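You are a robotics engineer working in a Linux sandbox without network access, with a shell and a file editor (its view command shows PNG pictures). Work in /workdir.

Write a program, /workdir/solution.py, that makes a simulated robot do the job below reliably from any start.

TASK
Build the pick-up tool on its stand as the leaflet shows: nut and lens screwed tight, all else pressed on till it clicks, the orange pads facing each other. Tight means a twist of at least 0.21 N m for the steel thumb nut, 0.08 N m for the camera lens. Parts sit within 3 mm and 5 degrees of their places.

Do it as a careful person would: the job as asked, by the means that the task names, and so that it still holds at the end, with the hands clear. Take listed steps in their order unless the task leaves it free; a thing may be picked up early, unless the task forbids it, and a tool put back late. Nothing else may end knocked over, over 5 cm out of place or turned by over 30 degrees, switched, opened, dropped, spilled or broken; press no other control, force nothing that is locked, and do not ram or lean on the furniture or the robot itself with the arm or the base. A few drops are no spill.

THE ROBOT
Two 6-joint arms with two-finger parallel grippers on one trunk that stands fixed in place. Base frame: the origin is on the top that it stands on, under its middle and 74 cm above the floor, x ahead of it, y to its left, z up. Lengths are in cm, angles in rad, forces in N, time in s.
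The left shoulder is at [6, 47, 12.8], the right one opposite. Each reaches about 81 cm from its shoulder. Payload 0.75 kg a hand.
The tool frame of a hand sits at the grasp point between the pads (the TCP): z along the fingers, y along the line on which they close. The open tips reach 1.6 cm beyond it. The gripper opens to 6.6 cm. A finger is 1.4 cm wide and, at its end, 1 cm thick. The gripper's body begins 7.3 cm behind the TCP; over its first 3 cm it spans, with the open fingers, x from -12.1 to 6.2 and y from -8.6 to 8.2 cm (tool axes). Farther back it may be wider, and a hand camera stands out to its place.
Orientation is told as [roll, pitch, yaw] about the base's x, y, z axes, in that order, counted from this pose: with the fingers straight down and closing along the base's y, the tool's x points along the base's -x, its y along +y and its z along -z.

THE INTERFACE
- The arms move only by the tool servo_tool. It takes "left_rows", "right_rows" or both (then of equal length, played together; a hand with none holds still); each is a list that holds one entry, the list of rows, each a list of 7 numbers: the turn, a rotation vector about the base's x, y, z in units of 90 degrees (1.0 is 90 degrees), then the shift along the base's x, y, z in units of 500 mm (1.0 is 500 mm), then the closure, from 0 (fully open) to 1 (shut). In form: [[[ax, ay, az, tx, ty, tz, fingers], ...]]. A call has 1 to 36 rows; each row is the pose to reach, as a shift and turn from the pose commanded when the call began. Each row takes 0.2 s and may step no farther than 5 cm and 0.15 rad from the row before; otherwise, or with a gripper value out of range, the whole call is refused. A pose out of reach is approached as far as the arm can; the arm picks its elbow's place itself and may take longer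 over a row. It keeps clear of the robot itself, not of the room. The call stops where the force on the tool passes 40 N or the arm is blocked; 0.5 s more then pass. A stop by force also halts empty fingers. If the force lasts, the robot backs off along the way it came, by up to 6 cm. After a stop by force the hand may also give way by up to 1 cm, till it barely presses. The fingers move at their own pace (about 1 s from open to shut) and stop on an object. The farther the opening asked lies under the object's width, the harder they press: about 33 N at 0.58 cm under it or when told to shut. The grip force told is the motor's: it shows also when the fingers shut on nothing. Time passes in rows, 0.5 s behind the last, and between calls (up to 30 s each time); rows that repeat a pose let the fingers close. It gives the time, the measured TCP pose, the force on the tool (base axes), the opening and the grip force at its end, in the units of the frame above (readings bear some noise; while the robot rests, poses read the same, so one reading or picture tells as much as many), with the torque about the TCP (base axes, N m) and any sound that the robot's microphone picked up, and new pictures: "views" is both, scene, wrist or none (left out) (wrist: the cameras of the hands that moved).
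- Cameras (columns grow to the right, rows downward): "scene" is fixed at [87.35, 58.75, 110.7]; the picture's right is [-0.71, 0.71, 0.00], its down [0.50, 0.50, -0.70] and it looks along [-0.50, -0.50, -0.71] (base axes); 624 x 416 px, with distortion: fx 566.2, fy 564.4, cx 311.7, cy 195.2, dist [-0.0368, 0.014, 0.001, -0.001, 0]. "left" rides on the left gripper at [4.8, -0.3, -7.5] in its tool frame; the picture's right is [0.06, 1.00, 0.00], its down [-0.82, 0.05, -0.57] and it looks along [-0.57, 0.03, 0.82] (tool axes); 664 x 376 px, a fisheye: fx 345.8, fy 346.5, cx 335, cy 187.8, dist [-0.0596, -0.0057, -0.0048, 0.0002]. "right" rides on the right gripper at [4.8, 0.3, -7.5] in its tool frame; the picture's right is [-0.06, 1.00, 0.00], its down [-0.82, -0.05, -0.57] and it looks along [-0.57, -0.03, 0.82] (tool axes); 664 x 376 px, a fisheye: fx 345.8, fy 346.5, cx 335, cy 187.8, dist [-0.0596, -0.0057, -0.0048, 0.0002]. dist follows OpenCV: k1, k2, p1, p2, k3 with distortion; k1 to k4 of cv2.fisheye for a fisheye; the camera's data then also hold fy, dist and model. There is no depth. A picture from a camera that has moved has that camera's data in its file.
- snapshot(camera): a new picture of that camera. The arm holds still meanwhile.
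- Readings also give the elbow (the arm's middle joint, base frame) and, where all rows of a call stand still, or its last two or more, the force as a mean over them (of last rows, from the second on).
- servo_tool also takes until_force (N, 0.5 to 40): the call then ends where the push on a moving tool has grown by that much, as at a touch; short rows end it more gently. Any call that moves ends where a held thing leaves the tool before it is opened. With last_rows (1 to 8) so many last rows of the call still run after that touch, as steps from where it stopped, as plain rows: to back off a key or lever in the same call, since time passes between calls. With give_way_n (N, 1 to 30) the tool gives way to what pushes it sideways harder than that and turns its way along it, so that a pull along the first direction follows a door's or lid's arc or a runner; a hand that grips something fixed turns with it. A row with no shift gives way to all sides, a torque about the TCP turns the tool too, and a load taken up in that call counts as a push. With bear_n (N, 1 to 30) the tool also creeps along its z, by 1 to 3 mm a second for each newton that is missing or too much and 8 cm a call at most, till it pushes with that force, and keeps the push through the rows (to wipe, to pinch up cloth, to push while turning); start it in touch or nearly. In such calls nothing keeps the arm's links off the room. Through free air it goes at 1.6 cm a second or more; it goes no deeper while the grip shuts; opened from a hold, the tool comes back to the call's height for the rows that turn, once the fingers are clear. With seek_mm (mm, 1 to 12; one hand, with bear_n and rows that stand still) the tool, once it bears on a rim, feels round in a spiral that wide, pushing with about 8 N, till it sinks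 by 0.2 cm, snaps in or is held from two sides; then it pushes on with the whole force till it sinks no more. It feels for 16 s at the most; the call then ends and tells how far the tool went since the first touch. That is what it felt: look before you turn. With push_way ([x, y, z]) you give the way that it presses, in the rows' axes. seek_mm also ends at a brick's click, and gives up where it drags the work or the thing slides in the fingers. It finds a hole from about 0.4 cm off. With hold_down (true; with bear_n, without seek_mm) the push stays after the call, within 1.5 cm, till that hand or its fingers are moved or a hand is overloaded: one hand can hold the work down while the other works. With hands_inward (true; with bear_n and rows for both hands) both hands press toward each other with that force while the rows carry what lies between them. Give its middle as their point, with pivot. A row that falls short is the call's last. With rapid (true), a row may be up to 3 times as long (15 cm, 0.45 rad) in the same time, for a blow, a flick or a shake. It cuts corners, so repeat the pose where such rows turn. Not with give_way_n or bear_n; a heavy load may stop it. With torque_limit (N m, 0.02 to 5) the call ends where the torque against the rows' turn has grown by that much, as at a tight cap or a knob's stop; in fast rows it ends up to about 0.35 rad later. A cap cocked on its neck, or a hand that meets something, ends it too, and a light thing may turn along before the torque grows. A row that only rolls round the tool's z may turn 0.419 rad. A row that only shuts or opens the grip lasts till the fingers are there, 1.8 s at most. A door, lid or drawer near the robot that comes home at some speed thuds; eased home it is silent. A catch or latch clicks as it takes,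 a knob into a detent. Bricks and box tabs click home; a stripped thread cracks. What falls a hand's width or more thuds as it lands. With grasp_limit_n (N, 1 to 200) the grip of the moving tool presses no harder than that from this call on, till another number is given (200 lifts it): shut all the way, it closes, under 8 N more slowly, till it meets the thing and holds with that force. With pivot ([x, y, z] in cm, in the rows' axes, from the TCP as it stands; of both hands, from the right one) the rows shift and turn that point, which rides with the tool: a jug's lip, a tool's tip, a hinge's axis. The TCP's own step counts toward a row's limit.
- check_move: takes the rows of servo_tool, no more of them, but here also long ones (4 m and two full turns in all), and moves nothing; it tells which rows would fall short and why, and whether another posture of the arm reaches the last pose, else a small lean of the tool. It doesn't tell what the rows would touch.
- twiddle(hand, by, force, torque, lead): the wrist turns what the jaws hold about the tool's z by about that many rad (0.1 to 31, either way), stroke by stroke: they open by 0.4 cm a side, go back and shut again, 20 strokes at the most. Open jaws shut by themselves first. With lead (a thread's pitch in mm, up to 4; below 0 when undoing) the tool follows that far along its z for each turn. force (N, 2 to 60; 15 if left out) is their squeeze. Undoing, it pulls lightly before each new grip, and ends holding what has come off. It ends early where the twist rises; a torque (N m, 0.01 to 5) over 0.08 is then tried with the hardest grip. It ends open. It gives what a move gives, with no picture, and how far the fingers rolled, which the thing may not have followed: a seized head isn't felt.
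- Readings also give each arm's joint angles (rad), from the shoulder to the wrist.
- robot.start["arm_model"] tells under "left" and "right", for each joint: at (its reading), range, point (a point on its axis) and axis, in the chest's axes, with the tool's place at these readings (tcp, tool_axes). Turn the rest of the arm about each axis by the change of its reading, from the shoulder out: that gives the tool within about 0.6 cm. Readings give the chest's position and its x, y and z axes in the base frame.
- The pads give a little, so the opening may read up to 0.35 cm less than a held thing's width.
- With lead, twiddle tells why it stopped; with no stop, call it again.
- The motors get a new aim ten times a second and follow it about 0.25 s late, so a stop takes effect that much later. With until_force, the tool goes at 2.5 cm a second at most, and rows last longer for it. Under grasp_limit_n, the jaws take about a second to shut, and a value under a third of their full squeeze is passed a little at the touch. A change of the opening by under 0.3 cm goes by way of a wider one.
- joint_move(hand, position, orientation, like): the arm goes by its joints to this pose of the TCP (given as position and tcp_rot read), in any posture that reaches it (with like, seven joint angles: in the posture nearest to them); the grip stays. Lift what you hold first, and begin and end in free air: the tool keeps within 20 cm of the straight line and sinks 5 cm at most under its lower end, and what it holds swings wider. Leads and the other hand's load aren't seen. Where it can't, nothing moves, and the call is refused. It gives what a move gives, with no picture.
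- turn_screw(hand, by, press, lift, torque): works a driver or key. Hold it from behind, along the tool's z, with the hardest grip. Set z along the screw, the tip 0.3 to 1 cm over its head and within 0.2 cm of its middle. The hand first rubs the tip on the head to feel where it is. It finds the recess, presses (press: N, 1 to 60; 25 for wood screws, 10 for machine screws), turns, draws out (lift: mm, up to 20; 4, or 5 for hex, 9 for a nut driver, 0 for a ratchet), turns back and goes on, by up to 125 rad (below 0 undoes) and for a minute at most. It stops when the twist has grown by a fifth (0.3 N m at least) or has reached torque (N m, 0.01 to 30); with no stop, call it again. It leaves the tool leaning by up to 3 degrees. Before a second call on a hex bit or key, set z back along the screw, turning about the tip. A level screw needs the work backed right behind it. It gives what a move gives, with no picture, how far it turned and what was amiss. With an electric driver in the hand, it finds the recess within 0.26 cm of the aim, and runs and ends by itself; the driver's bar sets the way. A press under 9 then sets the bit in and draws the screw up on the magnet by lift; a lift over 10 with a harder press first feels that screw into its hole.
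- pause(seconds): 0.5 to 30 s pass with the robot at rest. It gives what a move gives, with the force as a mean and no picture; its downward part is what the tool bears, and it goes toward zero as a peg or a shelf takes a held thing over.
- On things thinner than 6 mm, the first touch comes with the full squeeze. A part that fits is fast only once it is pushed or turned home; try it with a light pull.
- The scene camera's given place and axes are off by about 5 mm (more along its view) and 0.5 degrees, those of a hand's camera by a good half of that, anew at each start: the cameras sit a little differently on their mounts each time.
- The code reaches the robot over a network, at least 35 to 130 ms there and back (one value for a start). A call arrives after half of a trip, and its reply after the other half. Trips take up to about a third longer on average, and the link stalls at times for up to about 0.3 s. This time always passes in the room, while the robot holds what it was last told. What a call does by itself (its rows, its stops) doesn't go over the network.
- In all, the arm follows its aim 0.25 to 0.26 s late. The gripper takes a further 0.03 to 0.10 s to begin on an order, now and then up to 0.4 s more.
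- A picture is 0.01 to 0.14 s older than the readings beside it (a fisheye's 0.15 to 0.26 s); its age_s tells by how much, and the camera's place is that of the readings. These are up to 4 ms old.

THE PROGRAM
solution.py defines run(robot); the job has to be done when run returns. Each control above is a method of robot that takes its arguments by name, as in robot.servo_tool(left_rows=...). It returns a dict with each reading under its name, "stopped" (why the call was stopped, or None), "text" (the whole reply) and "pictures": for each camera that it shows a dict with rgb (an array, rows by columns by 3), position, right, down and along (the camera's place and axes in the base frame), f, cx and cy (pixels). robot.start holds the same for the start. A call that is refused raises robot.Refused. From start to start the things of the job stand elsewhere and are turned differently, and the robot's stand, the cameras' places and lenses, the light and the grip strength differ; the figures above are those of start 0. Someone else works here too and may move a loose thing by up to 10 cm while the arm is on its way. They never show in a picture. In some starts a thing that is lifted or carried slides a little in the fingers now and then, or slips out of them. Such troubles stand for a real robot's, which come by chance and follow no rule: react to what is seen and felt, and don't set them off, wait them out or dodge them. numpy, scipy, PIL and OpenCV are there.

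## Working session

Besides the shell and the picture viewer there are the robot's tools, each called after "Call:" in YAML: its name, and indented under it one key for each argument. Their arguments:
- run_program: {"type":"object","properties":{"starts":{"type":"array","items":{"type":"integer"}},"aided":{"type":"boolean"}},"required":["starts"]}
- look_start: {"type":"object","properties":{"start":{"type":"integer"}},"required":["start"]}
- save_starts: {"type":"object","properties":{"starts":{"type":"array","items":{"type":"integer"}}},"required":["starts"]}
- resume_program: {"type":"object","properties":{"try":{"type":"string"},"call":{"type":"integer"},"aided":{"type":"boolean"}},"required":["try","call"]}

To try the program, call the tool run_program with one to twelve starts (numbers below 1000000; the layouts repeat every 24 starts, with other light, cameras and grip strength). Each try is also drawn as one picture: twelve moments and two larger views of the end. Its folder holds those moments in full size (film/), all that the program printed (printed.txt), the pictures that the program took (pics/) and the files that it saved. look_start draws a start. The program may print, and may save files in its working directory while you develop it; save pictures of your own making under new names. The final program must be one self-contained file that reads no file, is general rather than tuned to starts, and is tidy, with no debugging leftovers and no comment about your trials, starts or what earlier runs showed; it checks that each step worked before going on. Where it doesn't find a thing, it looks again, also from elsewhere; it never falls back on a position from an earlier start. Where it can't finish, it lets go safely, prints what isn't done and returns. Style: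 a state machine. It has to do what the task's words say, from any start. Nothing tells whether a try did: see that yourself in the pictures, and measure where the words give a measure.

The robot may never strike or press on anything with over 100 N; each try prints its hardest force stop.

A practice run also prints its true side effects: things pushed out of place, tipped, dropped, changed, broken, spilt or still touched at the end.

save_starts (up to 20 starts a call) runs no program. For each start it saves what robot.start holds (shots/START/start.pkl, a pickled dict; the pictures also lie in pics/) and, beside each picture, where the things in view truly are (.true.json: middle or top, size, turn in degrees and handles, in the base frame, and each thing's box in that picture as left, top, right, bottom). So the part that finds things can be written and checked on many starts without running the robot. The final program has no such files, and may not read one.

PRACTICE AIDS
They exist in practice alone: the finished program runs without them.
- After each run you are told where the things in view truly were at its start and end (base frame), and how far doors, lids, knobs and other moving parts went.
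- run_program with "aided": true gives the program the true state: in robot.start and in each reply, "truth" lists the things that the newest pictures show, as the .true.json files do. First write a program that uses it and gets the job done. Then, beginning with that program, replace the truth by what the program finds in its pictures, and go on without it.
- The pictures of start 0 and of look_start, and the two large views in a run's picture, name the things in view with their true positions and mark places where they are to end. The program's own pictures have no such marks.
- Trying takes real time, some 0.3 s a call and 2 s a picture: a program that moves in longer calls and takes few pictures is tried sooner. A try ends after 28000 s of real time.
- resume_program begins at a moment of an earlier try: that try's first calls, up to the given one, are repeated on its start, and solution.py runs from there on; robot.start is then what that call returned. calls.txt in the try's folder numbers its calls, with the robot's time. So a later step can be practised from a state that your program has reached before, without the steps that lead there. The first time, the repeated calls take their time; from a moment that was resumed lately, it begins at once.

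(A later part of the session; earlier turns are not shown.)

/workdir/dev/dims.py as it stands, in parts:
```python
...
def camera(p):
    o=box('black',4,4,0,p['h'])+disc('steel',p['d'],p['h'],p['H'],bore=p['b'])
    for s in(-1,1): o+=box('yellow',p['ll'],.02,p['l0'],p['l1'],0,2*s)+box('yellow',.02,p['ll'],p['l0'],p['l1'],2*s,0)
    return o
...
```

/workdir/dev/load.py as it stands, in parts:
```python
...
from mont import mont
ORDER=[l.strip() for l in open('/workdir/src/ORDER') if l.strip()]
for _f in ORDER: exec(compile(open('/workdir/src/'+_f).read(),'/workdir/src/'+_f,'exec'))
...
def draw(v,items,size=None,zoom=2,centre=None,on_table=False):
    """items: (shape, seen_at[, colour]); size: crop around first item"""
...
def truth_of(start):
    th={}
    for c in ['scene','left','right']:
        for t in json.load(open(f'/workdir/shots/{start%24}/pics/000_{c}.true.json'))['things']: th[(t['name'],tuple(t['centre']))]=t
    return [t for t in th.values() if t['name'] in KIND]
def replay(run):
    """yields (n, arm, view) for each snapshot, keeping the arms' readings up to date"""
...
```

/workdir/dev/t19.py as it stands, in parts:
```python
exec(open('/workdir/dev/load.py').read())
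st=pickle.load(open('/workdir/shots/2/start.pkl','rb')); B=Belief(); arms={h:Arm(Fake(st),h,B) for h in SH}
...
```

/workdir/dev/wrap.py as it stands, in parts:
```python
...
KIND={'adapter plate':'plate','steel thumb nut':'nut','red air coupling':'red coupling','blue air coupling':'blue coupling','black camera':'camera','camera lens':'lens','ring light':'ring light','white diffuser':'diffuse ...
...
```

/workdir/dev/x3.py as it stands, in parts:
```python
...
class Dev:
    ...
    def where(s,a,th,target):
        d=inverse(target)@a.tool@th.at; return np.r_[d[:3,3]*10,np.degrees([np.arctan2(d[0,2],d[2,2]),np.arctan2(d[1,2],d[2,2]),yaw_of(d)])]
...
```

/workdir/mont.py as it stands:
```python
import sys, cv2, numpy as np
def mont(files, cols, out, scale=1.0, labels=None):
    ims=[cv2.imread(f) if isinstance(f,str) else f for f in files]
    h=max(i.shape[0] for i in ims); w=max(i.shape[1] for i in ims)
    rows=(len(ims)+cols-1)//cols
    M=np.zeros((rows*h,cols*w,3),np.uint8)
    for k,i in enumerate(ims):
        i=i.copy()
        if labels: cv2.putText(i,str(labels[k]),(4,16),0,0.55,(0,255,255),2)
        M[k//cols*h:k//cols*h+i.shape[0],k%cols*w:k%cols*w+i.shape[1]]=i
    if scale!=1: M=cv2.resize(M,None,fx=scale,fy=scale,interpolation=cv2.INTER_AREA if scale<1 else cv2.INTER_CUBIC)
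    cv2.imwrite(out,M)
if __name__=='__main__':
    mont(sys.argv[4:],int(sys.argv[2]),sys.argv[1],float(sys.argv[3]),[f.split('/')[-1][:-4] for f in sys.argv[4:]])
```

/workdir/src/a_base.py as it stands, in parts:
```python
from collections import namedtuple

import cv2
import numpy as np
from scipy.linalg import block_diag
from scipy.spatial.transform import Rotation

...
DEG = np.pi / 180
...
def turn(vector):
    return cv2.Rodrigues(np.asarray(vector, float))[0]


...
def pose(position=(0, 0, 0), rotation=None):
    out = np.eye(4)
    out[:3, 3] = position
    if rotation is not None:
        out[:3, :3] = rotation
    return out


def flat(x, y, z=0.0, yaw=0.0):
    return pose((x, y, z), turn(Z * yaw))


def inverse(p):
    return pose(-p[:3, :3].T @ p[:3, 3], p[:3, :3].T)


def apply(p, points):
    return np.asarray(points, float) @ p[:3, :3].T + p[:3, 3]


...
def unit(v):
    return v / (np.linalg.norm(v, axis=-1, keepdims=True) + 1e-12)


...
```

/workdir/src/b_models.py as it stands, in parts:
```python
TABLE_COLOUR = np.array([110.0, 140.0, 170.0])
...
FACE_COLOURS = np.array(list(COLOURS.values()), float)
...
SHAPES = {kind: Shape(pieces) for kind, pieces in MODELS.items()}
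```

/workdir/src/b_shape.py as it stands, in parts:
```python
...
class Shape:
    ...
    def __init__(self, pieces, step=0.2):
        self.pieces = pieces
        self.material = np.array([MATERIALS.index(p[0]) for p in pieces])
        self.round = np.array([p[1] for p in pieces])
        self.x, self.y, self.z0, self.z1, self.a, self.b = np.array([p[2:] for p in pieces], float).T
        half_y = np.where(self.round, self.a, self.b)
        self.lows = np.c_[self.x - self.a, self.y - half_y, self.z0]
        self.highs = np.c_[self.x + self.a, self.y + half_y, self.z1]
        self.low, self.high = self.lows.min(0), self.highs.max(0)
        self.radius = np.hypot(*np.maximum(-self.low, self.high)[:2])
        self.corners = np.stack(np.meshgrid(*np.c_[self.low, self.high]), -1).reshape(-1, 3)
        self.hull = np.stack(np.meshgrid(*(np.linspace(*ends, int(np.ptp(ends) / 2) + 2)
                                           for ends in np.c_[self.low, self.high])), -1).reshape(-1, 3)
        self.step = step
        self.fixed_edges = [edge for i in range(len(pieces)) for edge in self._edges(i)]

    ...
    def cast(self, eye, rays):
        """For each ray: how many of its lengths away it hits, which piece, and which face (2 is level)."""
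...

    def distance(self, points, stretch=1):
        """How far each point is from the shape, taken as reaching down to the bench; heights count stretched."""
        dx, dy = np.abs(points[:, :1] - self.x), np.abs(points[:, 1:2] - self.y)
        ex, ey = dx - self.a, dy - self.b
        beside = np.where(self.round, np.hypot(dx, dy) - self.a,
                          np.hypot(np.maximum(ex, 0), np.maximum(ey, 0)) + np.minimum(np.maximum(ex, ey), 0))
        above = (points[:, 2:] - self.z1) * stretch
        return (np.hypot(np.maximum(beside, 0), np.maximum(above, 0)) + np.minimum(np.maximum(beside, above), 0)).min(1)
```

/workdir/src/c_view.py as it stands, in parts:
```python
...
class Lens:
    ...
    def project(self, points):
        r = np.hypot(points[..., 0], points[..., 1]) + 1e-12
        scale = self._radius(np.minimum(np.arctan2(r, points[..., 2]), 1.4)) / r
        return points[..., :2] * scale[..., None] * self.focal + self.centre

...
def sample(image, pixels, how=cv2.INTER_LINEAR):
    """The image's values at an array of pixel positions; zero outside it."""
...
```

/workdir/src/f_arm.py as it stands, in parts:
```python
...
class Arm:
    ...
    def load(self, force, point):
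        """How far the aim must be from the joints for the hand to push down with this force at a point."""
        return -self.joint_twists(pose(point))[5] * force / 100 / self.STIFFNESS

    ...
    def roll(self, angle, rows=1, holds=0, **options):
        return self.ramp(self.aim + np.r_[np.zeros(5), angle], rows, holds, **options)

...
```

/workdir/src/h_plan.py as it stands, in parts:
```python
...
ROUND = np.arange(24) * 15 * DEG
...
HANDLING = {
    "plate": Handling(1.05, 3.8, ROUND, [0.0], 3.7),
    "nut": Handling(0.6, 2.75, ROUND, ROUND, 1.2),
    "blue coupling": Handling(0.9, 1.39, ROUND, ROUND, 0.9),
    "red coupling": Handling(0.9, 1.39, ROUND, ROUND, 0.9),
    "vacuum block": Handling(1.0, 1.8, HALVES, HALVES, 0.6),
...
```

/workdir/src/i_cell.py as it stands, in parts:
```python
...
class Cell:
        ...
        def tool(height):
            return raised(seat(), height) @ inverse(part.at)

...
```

View /workdir/v/a.png

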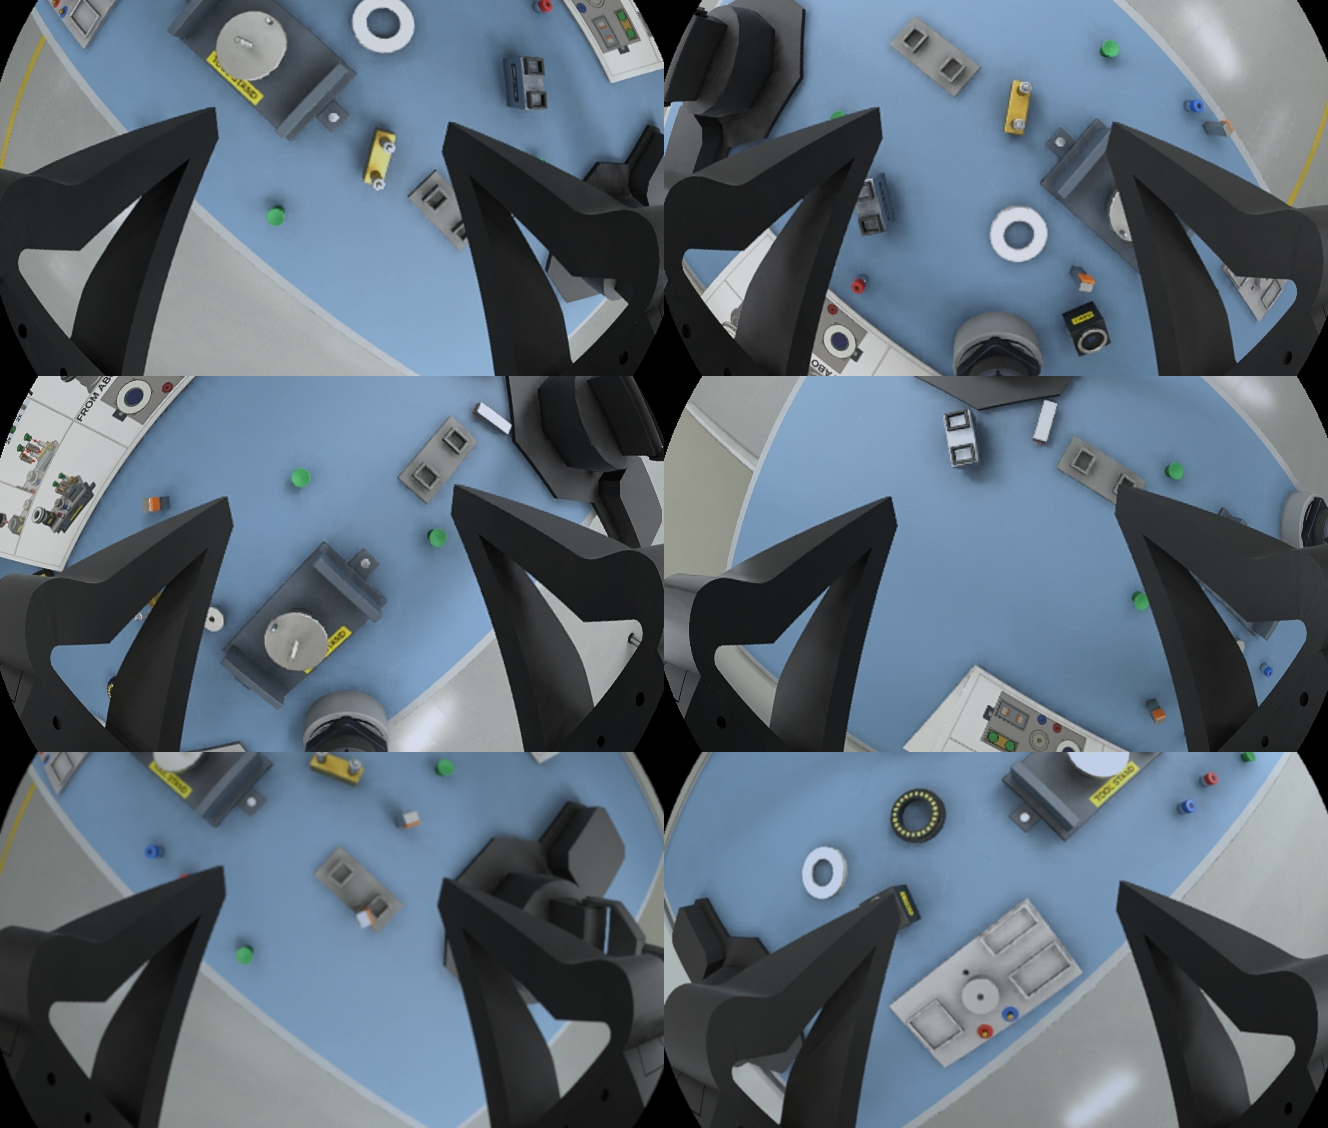

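```bash
cd /workdir && cat > src/g_find.py <<'EOF'
# ----------------------------------------------------------------------------------------
# Finding things: painting the models and comparing them with a picture
# ----------------------------------------------------------------------------------------


def tint(rgb):
    """Colours as their difference from the bench's, with hue counting for more than brightness."""
    def parts(c):
        total = c.sum(-1, keepdims=True) + 30
        return np.concatenate([0.4 * np.log(total), c @ np.array([[3, -1.5], [0, 3], [-3, -1.5]], c.dtype) / total], -1)
    difference = (parts(rgb) - parts(TABLE_COLOUR)).astype(np.float32)
    return difference / np.sqrt(1 + (difference ** 2).sum(-1, keepdims=True) / 0.8)


FACE_TINTS = tint(FACE_COLOURS)


def paint(shape, at, camera, rays):
    """How far off each of the camera's rays meets the shape, and the tint that it has there."""
    seen_at = inverse(camera) @ at
    reach, piece, face = shape.cast(inverse(seen_at)[:3, 3], rays.reshape(-1, 3) @ seen_at[:3, :3])
    tints = FACE_TINTS[shape.material[piece], 1 * (np.abs(at[2, face]) > 0.7)]
    return reach.reshape(rays.shape[:-1]), tints.reshape(rays.shape)


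@cache
def resting_poses(kind):
    """The ways in which a thing can lie on the bench, turned every way that looks different; upright first."""
    shape, turns = SHAPES[kind], len(HANDLING[kind].turns) if kind in HANDLING else 1 + (kind == "rest")
    middle = shape.middle
    lying = [np.eye(3)] + [turn(X * np.pi)] * (kind in HANDLING)
    for k in (0, 1)[:(kind in HANDLING) + (kind in HANDLING and turns <= 2)]:
        points = np.vstack([np.c_[a[:, k], b[:, 2]] for a in (shape.lows, shape.highs) for b in (shape.lows, shape.highs)])
        hull = cv2.convexHull((points - middle[[k, 2]]).astype(np.float32))[:, 0]
        for a, b in zip(hull, np.roll(hull, 1, 0)):
            along = unit(b - a)
            down = np.zeros(3)
            down[[k, 2]] = unit(a - along * (a @ along))
            if a @ along < -0.3 and b @ along > 0.3 and abs(down[2]) < 0.9 and (turns == 1 or down[k] > 0):
                lying.append(Rotation.align_vectors([-Z], [down])[0].as_matrix())
    poses = []
    for rotation in lying:
        centre = rotation @ middle
        base = pose((-centre[0], -centre[1], -shape.lowest(rotation)), rotation)
        poses.append([flat(0, 0, 0, yaw) @ base for yaw in ROUND[:24 // turns if abs(rotation[2, 2]) > 0.9 else 24]])
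    return poses


class Scan:
    """A view, and what of it the things that are known account for."""

    SIDE = 20

    def __init__(self, view, camera):
        self.view, self.camera = view, camera
        self.tints = tint(view.image)
        self.backdrop = np.zeros_like(self.tints)
        self.depth = np.full(view.clear.shape, np.inf)
        self.known, self.blurred = [], {}

    def explain(self, shape, at):
        lens = self.view.lens
        points = apply(inverse(self.camera) @ at, shape.hull)
        pixels = lens.project(points[unit(points)[:, 2] > 0.3])
        if len(pixels):
            low, high = np.maximum(pixels.min(0) - 3, 0).astype(int), np.maximum(pixels.max(0) + 3, 0).astype(int)
            window = np.s_[low[1]:high[1], low[0]:high[0]]
            reach, tints = paint(shape, at, self.camera, lens.grid_rays[window])
            self.backdrop[window] = np.where((reach < self.depth[window])[..., None], tints, self.backdrop[window])
            self.depth[window] = np.minimum(self.depth[window], reach)
        self.known.append((shape, at))
        self.blurred = {}

    def layers(self, pitch):
        """The picture and the backdrop, as blurred as samples so many pixels apart need them."""
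        level = round(2 * np.log2(max(pitch, 1)))
        if level not in self.blurred:
            clear = self.view.clear[..., None].astype(np.float32)
            blur = 0.7 * 2 ** (level / 2)
            self.blurred[level] = [cv2.GaussianBlur(layer * clear, (0, 0), width) for layer, width in
                                   ((self.tints, np.sqrt(blur ** 2 - 0.4)), (self.backdrop, np.hypot(blur, 0.6)))]
        return self.blurred[level]

    def blobs(self):
        """Pixels where something stands out from the backdrop, each with its rough radius."""
        energy = np.minimum(np.linalg.norm(np.subtract(*self.layers(1)), axis=2) / 0.3, 1)
        layers = np.dstack([energy, self.view.clear.astype(np.float32)])
        for level in range(1, 6):
            layers = cv2.pyrDown(layers)
            inner, outer = (cv2.GaussianBlur(layers, (0, 0), width, borderType=cv2.BORDER_CONSTANT) for width in (1.4, 3.5))
            response = (inner[..., 0] / (inner[..., 1] + 1e-3) - outer[..., 0] / (outer[..., 1] + 1e-3)) * (inner[..., 1] > 0.6)
            peaks = (response >= cv2.dilate(response, np.ones((3, 3)))) & (response > 0.13)
            for row, column in np.argwhere(peaks):
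                yield np.array([column, row]) * 2.0 ** level, 2.8 * 2 ** level

    def place(self, pixel, height):
        """Where a thing stands whose middle, so high above its foot, is seen at a pixel."""
        eye, ray = self.camera[:3, 3], self.camera[:3, :3] @ self.view.lens.rays(pixel)
        spot = eye + ray * (height - eye[2]) / min(ray[2], -1e-3)
        floor = max([0] + [40 - shape.cast(apply(inverse(at), (*spot[:2], 40)), -at[2:3, :3])[0][0] for shape, at in self.known
                           if shape.high[2] < 9])
        return np.r_[(eye + ray * (floor + height - eye[2]) / min(ray[2], -1e-3))[:2], floor]

    def match(self, shape, poses, reach=0):
        """Of some poses about one spot, slid over the picture: the best likeness (1 at most), its pose, the slide."""
        lens, back = self.view.lens, inverse(self.camera)
        pixels = lens.project(np.vstack([apply(back @ at, shape.corners) for at in poses]))
        middle, size = (pixels.max(0) + pixels.min(0)) / 2, np.ptp(pixels, axis=0)
        pitch = max(np.sqrt(size.prod()) / self.SIDE, 0.7)
        counts = np.minimum(size / pitch / 2 + 4, 40).astype(int)
        wide = middle + pitch * np.dstack(np.meshgrid(*(np.arange(-n - reach, n + reach + 1) for n in counts)))
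        grid = wide[reach:len(wide) - reach, reach:wide.shape[1] - reach]
        seen, backdrop = (sample(layer, wide) for layer in self.layers(pitch))
        clear = sample(self.view.clear, wide, cv2.INTER_NEAREST).astype(np.float32)[..., None]
        rays, excess = lens.rays(grid), (seen - backdrop) * clear
        hidden = sample(np.minimum(self.depth, 1e3).astype(np.float32), grid, cv2.INTER_NEAREST)

        def dot(a, b):
            return (a * b).sum(-1, keepdims=True)

        picture = np.dstack([excess, backdrop * clear, dot(excess, backdrop), dot(backdrop, backdrop) * clear, dot(excess, excess), clear])
        picture = sliding_window_view(picture, (*grid.shape[:2], 10)).reshape(-1, grid[..., 0].size, 10).transpose(2, 0, 1).copy()
        best = (0.0, poses[0], np.zeros(2))
        for at in poses:
            depth, tints = paint(shape, at, self.camera, rays)
            solid = (depth < hidden + 0.5).astype(np.float32)
            cover = cv2.GaussianBlur(solid, (0, 0), 0.8).ravel()
            colour = cv2.GaussianBlur(tints * solid[..., None], (0, 0), 0.8).reshape(-1, 3).T
            around = cv2.dilate(solid, cv2.getStructuringElement(cv2.MORPH_ELLIPSE, (7, 7))).ravel()
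            agreement = sum(picture[k] @ colour[k] for k in range(3)) - picture[6] @ cover
            expected = (picture[9] @ (colour ** 2).sum(0) + picture[7] @ cover ** 2
                        - 2 * sum(picture[3 + k] @ (colour[k] * cover) for k in range(3)))
            shown = picture[9] @ around / (around.sum() + 1e-6)
            likeness = 2 * agreement / (expected + picture[8] @ around + 1e-3) * np.minimum(0.6 + 0.45 * shown, 1) * (shown > 0.35)
            k = likeness.argmax()
            if likeness[k] > best[0]:
                best = (likeness[k], at, (np.array(divmod(k, 2 * reach + 1)[::-1]) - reach) * pitch)
        return best

    def settle(self, shape, poses, pixel, reach):
        """The best likeness, and its pose, of a thing that rests in one of these ways near a pixel."""
        spot = self.place(pixel, apply(poses[0], shape.middle)[2])
        likeness, at, slide = self.match(shape, [pose(spot) @ p for p in poses], reach)
        return likeness, pose(-spot) @ at, pixel + slide

    def candidates(self, kinds, upright=True):
        """Likeness, kind and pose for all that the blobs might be, the likeliest first."""
        found = []
        for pixel, radius in self.blobs():
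            ray = self.camera[:3, :3] @ self.view.lens.rays(pixel)
            for kind in kinds if ray[2] < -0.55 else ():
                shape = SHAPES[kind]
                size = shape.girth * self.view.lens.focal[0] * -ray[2] / max(self.camera[2, 3] - shape.middle[2], 3)
                for poses in resting_poses(kind)[:1 if upright else None] if 0.5 < size / radius < 1.7 else ():
                    likeness, at, centre = self.settle(shape, poses, pixel, 5)
                    if likeness > 0.4:
                        turns = [flat(0, 0, 0, angle * DEG) @ at for angle in ((0, -4, 4, -8, 8) if len(poses) > 1 else (0,))]
                        likeness, at, centre = self.settle(shape, turns, centre, 2)
                        found.append((likeness, kind, pose(self.place(centre, apply(at, shape.middle)[2])) @ at))
        return sorted(found, key=lambda entry: -entry[0])
EOF
python3 - <<'EOF'
p='/workdir/src/a_base.py'; s=open(p).read()
s=s.replace("from collections import namedtuple\n","from collections import namedtuple\nfrom functools import cache\n").replace("import numpy as np\n","import numpy as np\nfrom numpy.lib.stride_tricks import sliding_window_view\n")
open(p,'w').write(s)
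p='/workdir/src/b_shape.py'; s=open(p).read()
s=s.replace("        self.step = step\n","""        volumes = (self.highs - self.lows).prod(1)
        self.middle = volumes @ (self.lows + self.highs) / 2 / volumes.sum()
        sides = self.high - self.low
        self.girth = np.sqrt((sides[0] * sides[1] + 0.4 * sides[2] * sides[:2].mean()) / np.pi)
        self.step = step
""")
s=s.replace("    def distance(self","""    def lowest(self, rotation):
        \"\"\"The height of the lowest point when the shape is turned so.\"\"\"
        up, half = rotation[2], (self.highs - self.lows) / 2
        across = np.where(self.round, self.a * np.hypot(*up[:2]), half[:, :2] @ np.abs(up[:2]))
        return ((self.lows + half) @ up - half[:, 2] * abs(up[2]) - across).min()

    def distance(self""")
open(p,'w').write(s)
p='/workdir/src/ORDER'; s=open(p).read()
s=s.replace("i_cell.py","g_find.py\ni_cell.py"); open(p,'w').write(s)
EOF
cat > dev/t20.py <<'EOF'
exec(open('/workdir/dev/load.py').read())
cv2.setNumThreads(1)
KINDS=list(HANDLING)+['stand','rest']
if len(sys.argv)>3:
  for k in KINDS: print(k,[(len(p),round(np.degrees(np.arccos(p[0][2,2]))),p[0][2,3].round(2)) for p in resting_poses(k)],SHAPES[k].girth.round(1))
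st=int(sys.argv[1]); tr=truth_of(st)
B,arms,g=replay(f'035_start{st}'); ims=[]
for i,(n,a,v) in enumerate(g):
    if str(i) not in sys.argv[2]: continue
    t0=time.time(); sc=Scan(v,a.tool@a.mount); nb=len(list(sc.blobs())); C=sc.candidates(KINDS); print('view',i,'blobs',nb,'time',round(time.time()-t0,1))
    kept=[]
    for s,k,at in C:
        if s<.55: break
        if any(k==k2 and np.linalg.norm((at-a2)[:2,3])<1.5 for _,k2,a2 in kept): continue
        kept.append((s,k,at))
    near=lambda k,at: min([np.linalg.norm(at[:2,3]-t['centre'][:2]) for t in tr if KIND[t['name']]==k]+[99])
    print('  ',' | '.join(f"{'' if near(k,at)<4.5 or k=='stand' else '*'}{k[:6]} {s:.2f} ({at[0,3]:.0f},{at[1,3]:.0f})" for s,k,at in kept))
    im=(sc.tints*(200,160,160)+128).clip(0,255).astype(np.uint8)[...,[2,0,1]].copy()
    for p,r in sc.blobs(): cv2.circle(im,tuple(int(x) for x in p),int(r),(0,0,0),1)
    ims.append(np.hstack([draw(v,[(SHAPES[k],inverse(sc.camera)@at,(0,255,0) if s>.8 else (0,0,255)) for s,k,at in kept if s>.7],zoom=1),im[::-1,::-1]]))
cv2.imwrite('/workdir/v/a.png',np.vstack(ims[:3]))
EOF
OMP_NUM_THREADS=1 python3 dev/t20.py 0 034 1
```

```text
plate [(24, 0, np.float64(0.0)), (24, 180, np.float64(2.41))] 7.9
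nut [(1, 0, np.float64(0.0)), (1, 180, np.float64(1.91)), (24, 90, np.float64(1.37)), (24, 51, np.float64(0.62))] 1.8
blue coupling [(1, 0, np.float64(0.0)), (1, 180, np.float64(2.51))] 1.0
red coupling [(1, 0, np.float64(0.0)), (1, 180, np.float64(2.51))] 1.0
vacuum block [(12, 0, np.float64(0.0)), (12, 180, np.float64(6.1)), (24, 90, np.float64(2.5)), (24, 90, np.float64(0.9))] 2.3
gripper body [(12, 0, np.float64(0.0)), (12, 180, np.float64(4.8)), (24, 90, np.float64(2.6))] 2.6
camera [(6, 0, np.float64(0.0)), (6, 180, np.float64(5.0)), (24, 90, np.float64(2.01))] 2.8
lens [(1, 0, np.float64(0.0)), (1, 180, np.float64(3.6)), (24, 50, np.float64(0.96))] 2.6
cup [(1, 0, np.float64(0.0)), (1, 180, np.float64(1.9)), (24, 82, np.float64(0.66))] 1.2
finger [(24, 0, np.float64(0.0)), (24, 180, np.float64(4.4)), (24, 90, np.float64(0.49)), (24, 84, np.float64(0.49)), (24, 90, np.float64(0.69)), (24, 90, np.float64(0.69))] 1.1
ring light [(1, 0, np.float64(0.0)), (1, 180, np.float64(1.61))] 3.4
diffuser [(1, 0, np.float64(0.0)), (1, 180, np.float64(1.1)), (24, 90, np.float64(2.88))] 3.4
stand [(24, 0, np.float64(0.0))] 8.5
rest [(12, 0, np.float64(0.0))] 3.6
view 0 blobs 203 time 13.8
   cup 0.97 (32,13) | vacuum 0.94 (20,16) | stand 0.91 (21,0) | red co 0.90 (-7,18) | *rest 0.88 (33,-23) | diffus 0.86 (10,7) | *plate 0.86 (42,21) | grippe 0.85 (3,22) | *rest 0.84 (-16,33) | *finger 0.84 (-6,17) | *grippe 0.84 (20,23) | *plate 0.83 (46,19) | *rest 0.81 (39,14) | *rest 0.81 (40,-24) | *plate 0.81 (41,28) | *plate 0.81 (-17,26) | *rest 0.81 (38,35) | *rest 0.81 (-17,25) | *rest 0.81 (42,13) | *plate 0.80 (46,-20) | *finger 0.79 (22,17) | *nut 0.79 (38,11) | *grippe 0.79 (20,16) | *nut 0.79 (30,-20) | *nut 0.78 (33,-19) | *camera 0.78 (19,7) | *finger 0.78 (19,15) | *nut 0.78 (19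,22) | *rest 0.76 (39,20) | *rest 0.76 (41,33) | *nut 0.76 (38,-26) | *camera 0.76 (21,7) | *vacuum 0.76 (20,24) | *camera 0.76 (22,7) | *camera 0.75 (0,40) | *rest 0.75 (40,-14) | *camera 0.75 (-11,45) | *vacuum 0.75 (31,-21) | *finger 0.75 (24,4) | *rest 0.75 (40,-16) | *vacuum 0.75 (33,-22) | *finger 0.74 (20,21) | *nut 0.74 (22,17) | *plate 0.74 (43,-18) | *finger 0.73 (25,-2) | *finger 0.73 (20,25) | *nut 0.73 (37,36) | *finger 0.73 (14,7) | *ring l 0.73 (-15,46) | *nut 0.73 (38,-9) | *vacuum 0.73 (23,-2) | *vacuum 0.73 (24,4) | *finger 0.73 (29,-19) | *red co 0.72 (19,15) | *nut 0.72 (19,16) | *finger 0.72 (13,9) | *nut 0.72 (-12,31) | *ring l 0.72 (0,41) | *finger 0.72 (33,-18) | *vacuum 0.72 (-15,25) | *diffus 0.72 (39,33) | *nut 0.72 (38,15) | *rest 0.72 (21,-1) | *camera 0.72 (40,-6) | *finger 0.72 (37,10) | *nut 0.72 (37,20) | *vacuum 0.72 (40,11) | *vacuum 0.71 (-15,28) | *nut 0.71 (38,-15) | *nut 0.71 (38,-13) | *nut 0.71 (37,24) | *diffus 0.71 (32,-22) | *grippe 0.71 (30,-19) | rest 0.71 (19,26) | *nut 0.71 (-12,26) | *camera 0.71 (31,-21) | *camera 0.71 (23,-6) | *rest 0.71 (21,1) | *nut 0.70 (20,25) | *nut 0.70 (38,-21) | *finger 0.70 (12,5) | *finger 0.70 (37,-24) | *lens 0.70 (-15,45) | *vacuum 0.70 (39,-22) | *red co 0.70 (22,17) | *camera 0.70 (19,23) | *diffus 0.69 (39,13) | *grippe 0.69 (8,30) | *nut 0.69 (37,28) | *vacuum 0.69 (41,-22) | *plate 0.69 (18,-1) | *camera 0.69 (8,32) | *finger 0.69 (9,8) | *red co 0.68 (29,-20) | *plate 0.68 (39,-23) | *rest 0.68 (24,1) | *camera 0.68 (3,22) | *red co 0.68 (24,4) | *nut 0.68 (24,-2) | *rest 0.68 (24,-1) | *finger 0.68 (-13,27) | *finger 0.68 (-10,30) | *red co 0.68 (20,22) | *diffus 0.68 (-15,31) | *finger 0.68 (38,-9) | *vacuum 0.68 (40,-16) | *diffus 0.68 (40,-25) | *finger 0.68 (-11,22) | *finger 0.68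 (38,-15) | *finger 0.68 (-11,25) | *vacuum 0.68 (38,33) | *vacuum 0.68 (-14,32) | *vacuum 0.68 (-10,18) | *finger 0.67 (33,-22) | *grippe 0.67 (19,6) | *red co 0.67 (33,-19) | *finger 0.67 (38,-20) | *nut 0.67 (13,8) | *camera 0.67 (20,16) | *rest 0.67 (21,18) | *grippe 0.67 (-12,42) | *grippe 0.67 (22,9) | *camera 0.67 (9,30) | *red co 0.66 (24,-2) | *nut 0.66 (24,3) | *camera 0.66 (35,-2) | *ring l 0.66 (1,23) | *diffus 0.66 (39,24) | *grippe 0.66 (23,7) | *finger 0.66 (-11,27) | *vacuum 0.66 (21,2) | *finger 0.66 (37,15) | *finger 0.66 (37,19) | *red co 0.66 (20,26) | *ring l 0.66 (32,-22) | *nut 0.66 (-7,17) | *red co 0.66 (39,-26) | *finger 0.66 (37,22) | *vacuum 0.66 (38,20) | *finger 0.66 (37,24) | *grippe 0.66 (10,26) | *camera 0.65 (31,1) | *red co 0.65 (-12,25) | *red co 0.65 (-13,24) | *red co 0.65 (-12,27) | *finger 0.65 (37,34) | stand 0.65 (-14,28) | *red co 0.65 (33,-24) | *grippe 0.65 (0,38) | *camera 0.65 (22,-4) | *grippe 0.65 (13,7) | *ring l 0.65 (19,7) | *ring l 0.65 (40,-6) | *finger 0.65 (21,11) | *finger 0.65 (37,30) | *nut 0.65 (2,24) | *nut 0.65 (9,8) | *nut 0.64 (-11,21) | *grippe 0.64 (31,1) | *camera 0.64 (10,27) | *ring l 0.63 (23,-7) | *rest 0.63 (9,7) | *nut 0.63 (0,22) | *red co 0.63 (38,10) | *nut 0.63 (12,6) | *red co 0.63 (38,-10) | *red co 0.63 (39,-15) | *vacuum 0.63 (11,6) | *red co 0.63 (38,-25) | *red co 0.63 (38,-7) | *camera 0.63 (13,22) | *red co 0.63 (38,-21) | *grippe 0.63 (11,9) | *diffus 0.63 (40,-17) | *grippe 0.62 (19,-1) | *red co 0.62 (38,-16) | *grippe 0.62 (13,21) | *diffus 0.62 (40,-12) | *red co 0.62 (-11,31) | *finger 0.62 (-15,33) | stand 0.62 (46,-14) | *grippe 0.62 (23,-6) | *grippe 0.61 (-13,25) | *grippe 0.61 (38,11) | stand 0.61 (30,-24) | *vacuum 0.60 (10,9) | *ring l 0.60 (18,24) | *red co 0.60 (37,20) | *red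 co 0.60 (37,18) | *red co 0.60 (37,22) | *red co 0.60 (37,24) | *red co 0.60 (37,26) | *diffus 0.60 (20,-1) | *nut 0.59 (21,10) | *red co 0.59 (3,25) | *red co 0.59 (1,22) | stand 0.59 (-1,41) | *finger 0.59 (36,37) | *red co 0.59 (-11,20) | *red co 0.59 (37,37) | *rest 0.59 (42,-11) | *lens 0.59 (3,39) | *red co 0.59 (37,29) | *lens 0.58 (23,-6) | *ring l 0.58 (8,31) | *red co 0.58 (37,31) | *red co 0.58 (37,34) | *grippe 0.58 (38,-22) | *lens 0.58 (-0,39) | *finger 0.58 (3,24) | stand 0.58 (-10,49) | *rest 0.58 (19,2) | *ring l 0.58 (19,17) | *vacuum 0.58 (1,23) | *vacuum 0.58 (7,31) | *camera 0.58 (-14,27) | *ring l 0.58 (11,7) | *ring l 0.57 (23,-5) | *grippe 0.57 (12,6) | *red co 0.57 (12,9) | *red co 0.57 (-18,34) | *camera 0.57 (40,-22) | *red co 0.57 (13,6) | *finger 0.57 (1,21) | *grippe 0.56 (38,-12) | *vacuum 0.56 (8,29) | *red co 0.56 (11,10) | *ring l 0.56 (13,22) | *vacuum 0.56 (6,35) | *ring l 0.56 (32,1) | *finger 0.56 (24,9) | *red co 0.56 (10,26) | *red co 0.56 (11,5) | *ring l 0.55 (12,26) | *camera 0.55 (40,-14) | *red co 0.55 (5,34) | *finger 0.55 (9,26)
view 3 blobs 184 time 10.5
   cup 0.96 (31,15) | vacuum 0.96 (20,17) | finger 0.93 (12,0) | diffus 0.92 (11,8) | camera 0.92 (8,-6) | rest 0.89 (19,28) | red co 0.88 (-6,17) | blue c 0.87 (35,4) | *red co 0.85 (12,-1) | *plate 0.83 (47,5) | *plate 0.83 (47,6) | *rest 0.81 (41,12) | *plate 0.80 (-20,10) | *rest 0.80 (39,13) | *camera 0.80 (19,25) | *finger 0.80 (-5,18) | *finger 0.79 (20,23) | finger 0.79 (36,-1) | *finger 0.79 (18,23) | *grippe 0.79 (19,25) | *nut 0.79 (37,15) | *rest 0.78 (-14,12) | *rest 0.77 (-14,7) | *camera 0.77 (19,6) | *finger 0.77 (22,19) | *grippe 0.76 (20,18) | *red co 0.76 (37,-1) | *vacuum 0.76 (20,28) | *nut 0.76 (-11,15) | *vacuum 0.76 (18,26) | *nut 0.76 (37,-1) | *vacuum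 0.76 (18,29) | *ring l 0.75 (7,-7) | *camera 0.75 (19,29) | *rest 0.74 (39,8) | *camera 0.74 (19,9) | *nut 0.74 (-11,5) | *finger 0.74 (17,30) | *finger 0.74 (19,16) | *nut 0.74 (18,24) | *camera 0.74 (-0,-2) | *nut 0.74 (12,-1) | *grippe 0.74 (19,6) | *nut 0.74 (18,30) | *finger 0.73 (12,12) | *nut 0.73 (37,7) | *rest 0.73 (39,-5) | *nut 0.73 (38,5) | stand 0.72 (-5,-2) | *grippe 0.72 (31,-2) | *red co 0.72 (19,17) | *ring l 0.72 (19,8) | *grippe 0.72 (19,28) | *nut 0.72 (2,3) | *finger 0.72 (14,10) | *finger 0.72 (-11,16) | *camera 0.72 (32,-6) | *finger 0.72 (18,25) | *grippe 0.72 (32,-6) | *grippe 0.71 (30,-1) | *finger 0.71 (17,28) | *finger 0.71 (13,44) | *camera 0.71 (-3,3) | *nut 0.71 (38,-7) | *grippe 0.71 (0,5) | *nut 0.71 (38,-6) | *red co 0.71 (22,19) | stand 0.70 (-4,-3) | *finger 0.70 (-2,5) | *vacuum 0.70 (38,-3) | *finger 0.70 (37,16) | *nut 0.70 (-0,4) | *grippe 0.70 (29,2) | *nut 0.70 (21,18) | *vacuum 0.70 (38,-1) | *finger 0.70 (10,11) | *vacuum 0.70 (-13,8) | *grippe 0.70 (9,-4) | *finger 0.70 (3,3) | *vacuum 0.70 (38,14) | *grippe 0.70 (20,10) | *finger 0.69 (3,1) | *red co 0.69 (18,23) | *red co 0.69 (20,23) | *ring l 0.69 (-1,-4) | *nut 0.69 (12,11) | *diffus 0.69 (39,13) | *camera 0.69 (31,-3) | *nut 0.69 (19,17) | *finger 0.69 (11,8) | *diffus 0.68 (-14,7) | *camera 0.68 (6,40) | *red co 0.68 (-11,16) | *vacuum 0.68 (-13,13) | *nut 0.68 (12,45) | *finger 0.68 (-10,6) | *nut 0.68 (-12,6) | *finger 0.68 (37,10) | *camera 0.68 (29,-2) | *vacuum 0.68 (31,-3) | finger 0.68 (37,-6) | *grippe 0.67 (27,6) | *finger 0.67 (13,8) | *red co 0.67 (13,45) | *vacuum 0.67 (30,-1) | *camera 0.67 (8,29) | *red co 0.66 (17,30) | *vacuum 0.66 (39,3) | *ring l 0.66 (8,52) | *grippe 0.66 (9,29) | *vacuum 0.66 (33,-8) | *diffus 0.66 (40,6) | *ring l 0.65 (19,5) | *camera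 0.65 (27,2) | *finger 0.65 (29,1) | *grippe 0.65 (36,-1) | *red co 0.65 (-11,5) | *diffus 0.65 (-14,13) | *red co 0.64 (28,3) | *red co 0.64 (-3,4) | *ring l 0.64 (7,41) | *ring l 0.64 (33,-9) | *camera 0.64 (25,6) | *nut 0.64 (10,7) | *camera 0.64 (20,17) | stand 0.64 (-13,12) | *red co 0.63 (2,2) | *nut 0.63 (9,9) | *red co 0.63 (38,-6) | *red co 0.63 (38,1) | *red co 0.63 (29,2) | *finger 0.63 (18,3) | *diffus 0.63 (40,-3) | *vacuum 0.63 (-4,3) | *red co 0.63 (3,0) | *vacuum 0.63 (29,2) | *red co 0.63 (10,41) | *red co 0.63 (37,16) | *finger 0.63 (21,13) | *red co 0.62 (37,5) | *ring l 0.62 (1,1) | *red co 0.62 (29,0) | *red co 0.62 (30,-2) | *grippe 0.62 (9,39) | *finger 0.62 (28,6) | *red co 0.62 (37,13) | *red co 0.62 (37,10) | *red co 0.62 (37,8) | *diffus 0.62 (19,29) | *red co 0.61 (33,-6) | *vacuum 0.61 (8,-7) | *red co 0.61 (31,-3) | *nut 0.61 (-6,18) | *rest 0.61 (21,18) | *red co 0.61 (28,5) | *grippe 0.61 (12,11) | *ring l 0.61 (19,28) | *red co 0.61 (3,34) | *red co 0.60 (8,39) | *finger 0.60 (32,-4) | *ring l 0.60 (31,-6) | *ring l 0.60 (19,26) | *finger 0.60 (31,-3) | *vacuum 0.60 (28,4) | *finger 0.60 (4,33) | *vacuum 0.59 (13,8) | *ring l 0.59 (30,-4) | *vacuum 0.59 (10,10) | *nut 0.59 (31,-3) | *finger 0.59 (17,7) | *grippe 0.59 (37,14) | *red co 0.59 (4,33) | *nut 0.59 (32,-4) | *red co 0.58 (8,-9) | *nut 0.58 (30,-1) | *grippe 0.58 (-10,7) | *diffus 0.58 (19,25) | *ring l 0.58 (27,2) | *camera 0.58 (39,-1) | *red co 0.58 (12,11) | *rest 0.57 (11,9) | *rest 0.57 (-1,2) | *red co 0.57 (13,10) | *vacuum 0.57 (6,31) | *finger 0.57 (9,-8) | *finger 0.57 (6,-7) | *finger 0.57 (27,8) | *red co 0.57 (13,8) | grippe 0.57 (4,22) | *finger 0.56 (8,39) | *ring l 0.56 (7,28) | stand 0.56 (6,48) | *ring l 0.56 (11,9) | *vacuum 0.56 (18,5) | *lens 0.56 (7,44) | *red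 co 0.56 (5,-8) | *rest 0.56 (11,47) | *red co 0.56 (10,28) | *red co 0.56 (9,10) | *vacuum 0.55 (8,30) | stand 0.55 (-4,42) | *red co 0.55 (11,7) | *finger 0.55 (8,-3) | *nut 0.55 (29,3)
view 4 blobs 182 time 11.5
   nut 0.96 (16,-28) | camera 0.91 (10,-8) | *rest 0.89 (32,-21) | finger 0.88 (15,-2) | diffus 0.84 (14,5) | *plate 0.84 (48,-4) | ring l 0.82 (7,-32) | lens 0.82 (23,-18) | *camera 0.81 (8,-32) | *plate 0.81 (48,7) | *rest 0.80 (44,-11) | *grippe 0.80 (28,-22) | *nut 0.80 (28,-21) | *finger 0.80 (28,-20) | *ring l 0.80 (10,-7) | *finger 0.79 (15,-27) | *vacuum 0.79 (30,-21) | *plate 0.78 (-15,-8) | *nut 0.77 (28,-24) | *rest 0.77 (-11,-11) | blue c 0.77 (37,0) | *nut 0.76 (40,-14) | *plate 0.76 (-11,-3) | *finger 0.76 (6,-2) | *finger 0.76 (27,-25) | *camera 0.76 (-1,-2) | *camera 0.76 (13,-43) | finger 0.75 (38,-3) | *rest 0.75 (-16,-11) | *nut 0.75 (32,-21) | *grippe 0.74 (8,16) | *camera 0.74 (2,0) | *nut 0.74 (-7,-12) | *finger 0.73 (20,-6) | *red co 0.73 (14,-1) | *finger 0.73 (32,-20) | *nut 0.72 (39,-2) | *grippe 0.72 (11,-8) | *rest 0.72 (41,-3) | *rest 0.71 (14,4) | *ring l 0.71 (-0,2) | finger 0.71 (16,2) | *nut 0.71 (40,-11) | *nut 0.70 (6,-2) | stand 0.70 (-2,2) | stand 0.70 (-4,1) | *red co 0.70 (39,-2) | *nut 0.70 (15,3) | *nut 0.70 (40,-6) | *grippe 0.70 (31,2) | *camera 0.69 (2,-5) | finger 0.69 (12,2) | *grippe 0.69 (32,4) | *finger 0.69 (40,-14) | *finger 0.69 (-6,-13) | *diffus 0.69 (42,-12) | *nut 0.69 (20,-5) | *diffus 0.68 (30,-22) | *red co 0.68 (28,-20) | *camera 0.68 (32,6) | *red co 0.68 (15,-27) | *vacuum 0.67 (42,-12) | *grippe 0.67 (3,-7) | *vacuum 0.67 (-8,-8) | *diffus 0.67 (-9,-10) | *nut 0.67 (14,6) | *camera 0.67 (21,-8) | *ring l 0.67 (13,-43) | *diffus 0.67 (42,-14) | *nut 0.66 (15,-1) | *red co 0.66 (28,-25) | *finger 0.66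 (40,-11) | *diffus 0.66 (42,-1) | *grippe 0.66 (9,-31) | *grippe 0.66 (6,-4) | *finger 0.66 (39,-7) | *red co 0.66 (33,-20) | *ring l 0.66 (3,-4) | *vacuum 0.66 (42,-2) | *grippe 0.66 (29,-1) | *diffus 0.65 (-15,-10) | *camera 0.65 (31,3) | *red co 0.65 (5,-0) | *vacuum 0.65 (11,-6) | *grippe 0.65 (14,-41) | *finger 0.65 (23,-11) | *vacuum 0.64 (5,-1) | *red co 0.64 (-7,-13) | *grippe 0.64 (29,-3) | *camera 0.64 (29,-21) | *nut 0.64 (13,3) | *red co 0.63 (-6,-7) | *finger 0.63 (39,3) | *grippe 0.63 (28,-5) | *vacuum 0.63 (14,1) | *grippe 0.63 (22,-10) | *red co 0.63 (-6,-10) | *finger 0.63 (39,6) | *red co 0.62 (40,-15) | *finger 0.62 (10,-5) | *red co 0.62 (11,-6) | *vacuum 0.62 (33,7) | *nut 0.62 (5,0) | *lens 0.62 (8,-31) | *finger 0.62 (39,9) | *finger 0.61 (5,0) | *finger 0.61 (9,-8) | *ring l 0.61 (33,8) | *camera 0.61 (28,-2) | *red co 0.61 (9,-7) | *red co 0.61 (20,-5) | *vacuum 0.61 (32,2) | *nut 0.61 (9,-5) | *red co 0.61 (30,-2) | *finger 0.61 (2,-7) | *finger 0.60 (28,-6) | *red co 0.60 (40,-11) | *red co 0.60 (30,-0) | *ring l 0.60 (14,4) | *finger 0.60 (29,-3) | *red co 0.60 (40,-8) | *camera 0.60 (27,-4) | *red co 0.60 (16,3) | *red co 0.60 (15,-43) | *red co 0.60 (31,1) | *grippe 0.59 (14,-27) | *red co 0.59 (40,-6) | *lens 0.59 (8,17) | finger 0.59 (15,3) | stand 0.59 (-12,-9) | *red co 0.58 (33,5) | *ring l 0.58 (21,-7) | *vacuum 0.58 (30,-2) | stand 0.58 (7,-47) | *finger 0.58 (32,3) | *red co 0.58 (28,-5) | *red co 0.58 (1,-6) | *grippe 0.58 (-6,-13) | *finger 0.58 (20,-8) | stand 0.58 (10,-47) | *red co 0.57 (39,6) | *red co 0.57 (39,9) | *red co 0.57 (4,2) | *red co 0.57 (12,3) | *ring l 0.57 (30,4) | *finger 0.57 (9,-33) | *lens 0.57 (1,-0) | *finger 0.57 (12,-9) | *red co 0.57 (12,-39) | *red co 0.57 (-16,-51) | *vacuum 0.56 (8,-33) | *red co 0.56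 (34,7) | *grippe 0.56 (14,2) | *lens 0.56 (22,-8) | *ring l 0.56 (30,-22) | *vacuum 0.56 (29,-3) | *red co 0.56 (23,-11) | *lens 0.56 (34,10) | *finger 0.56 (32,5) | *red co 0.56 (4,-39) | *finger 0.56 (9,-30) | *finger 0.55 (15,-42) | *red co 0.55 (9,-30)
```

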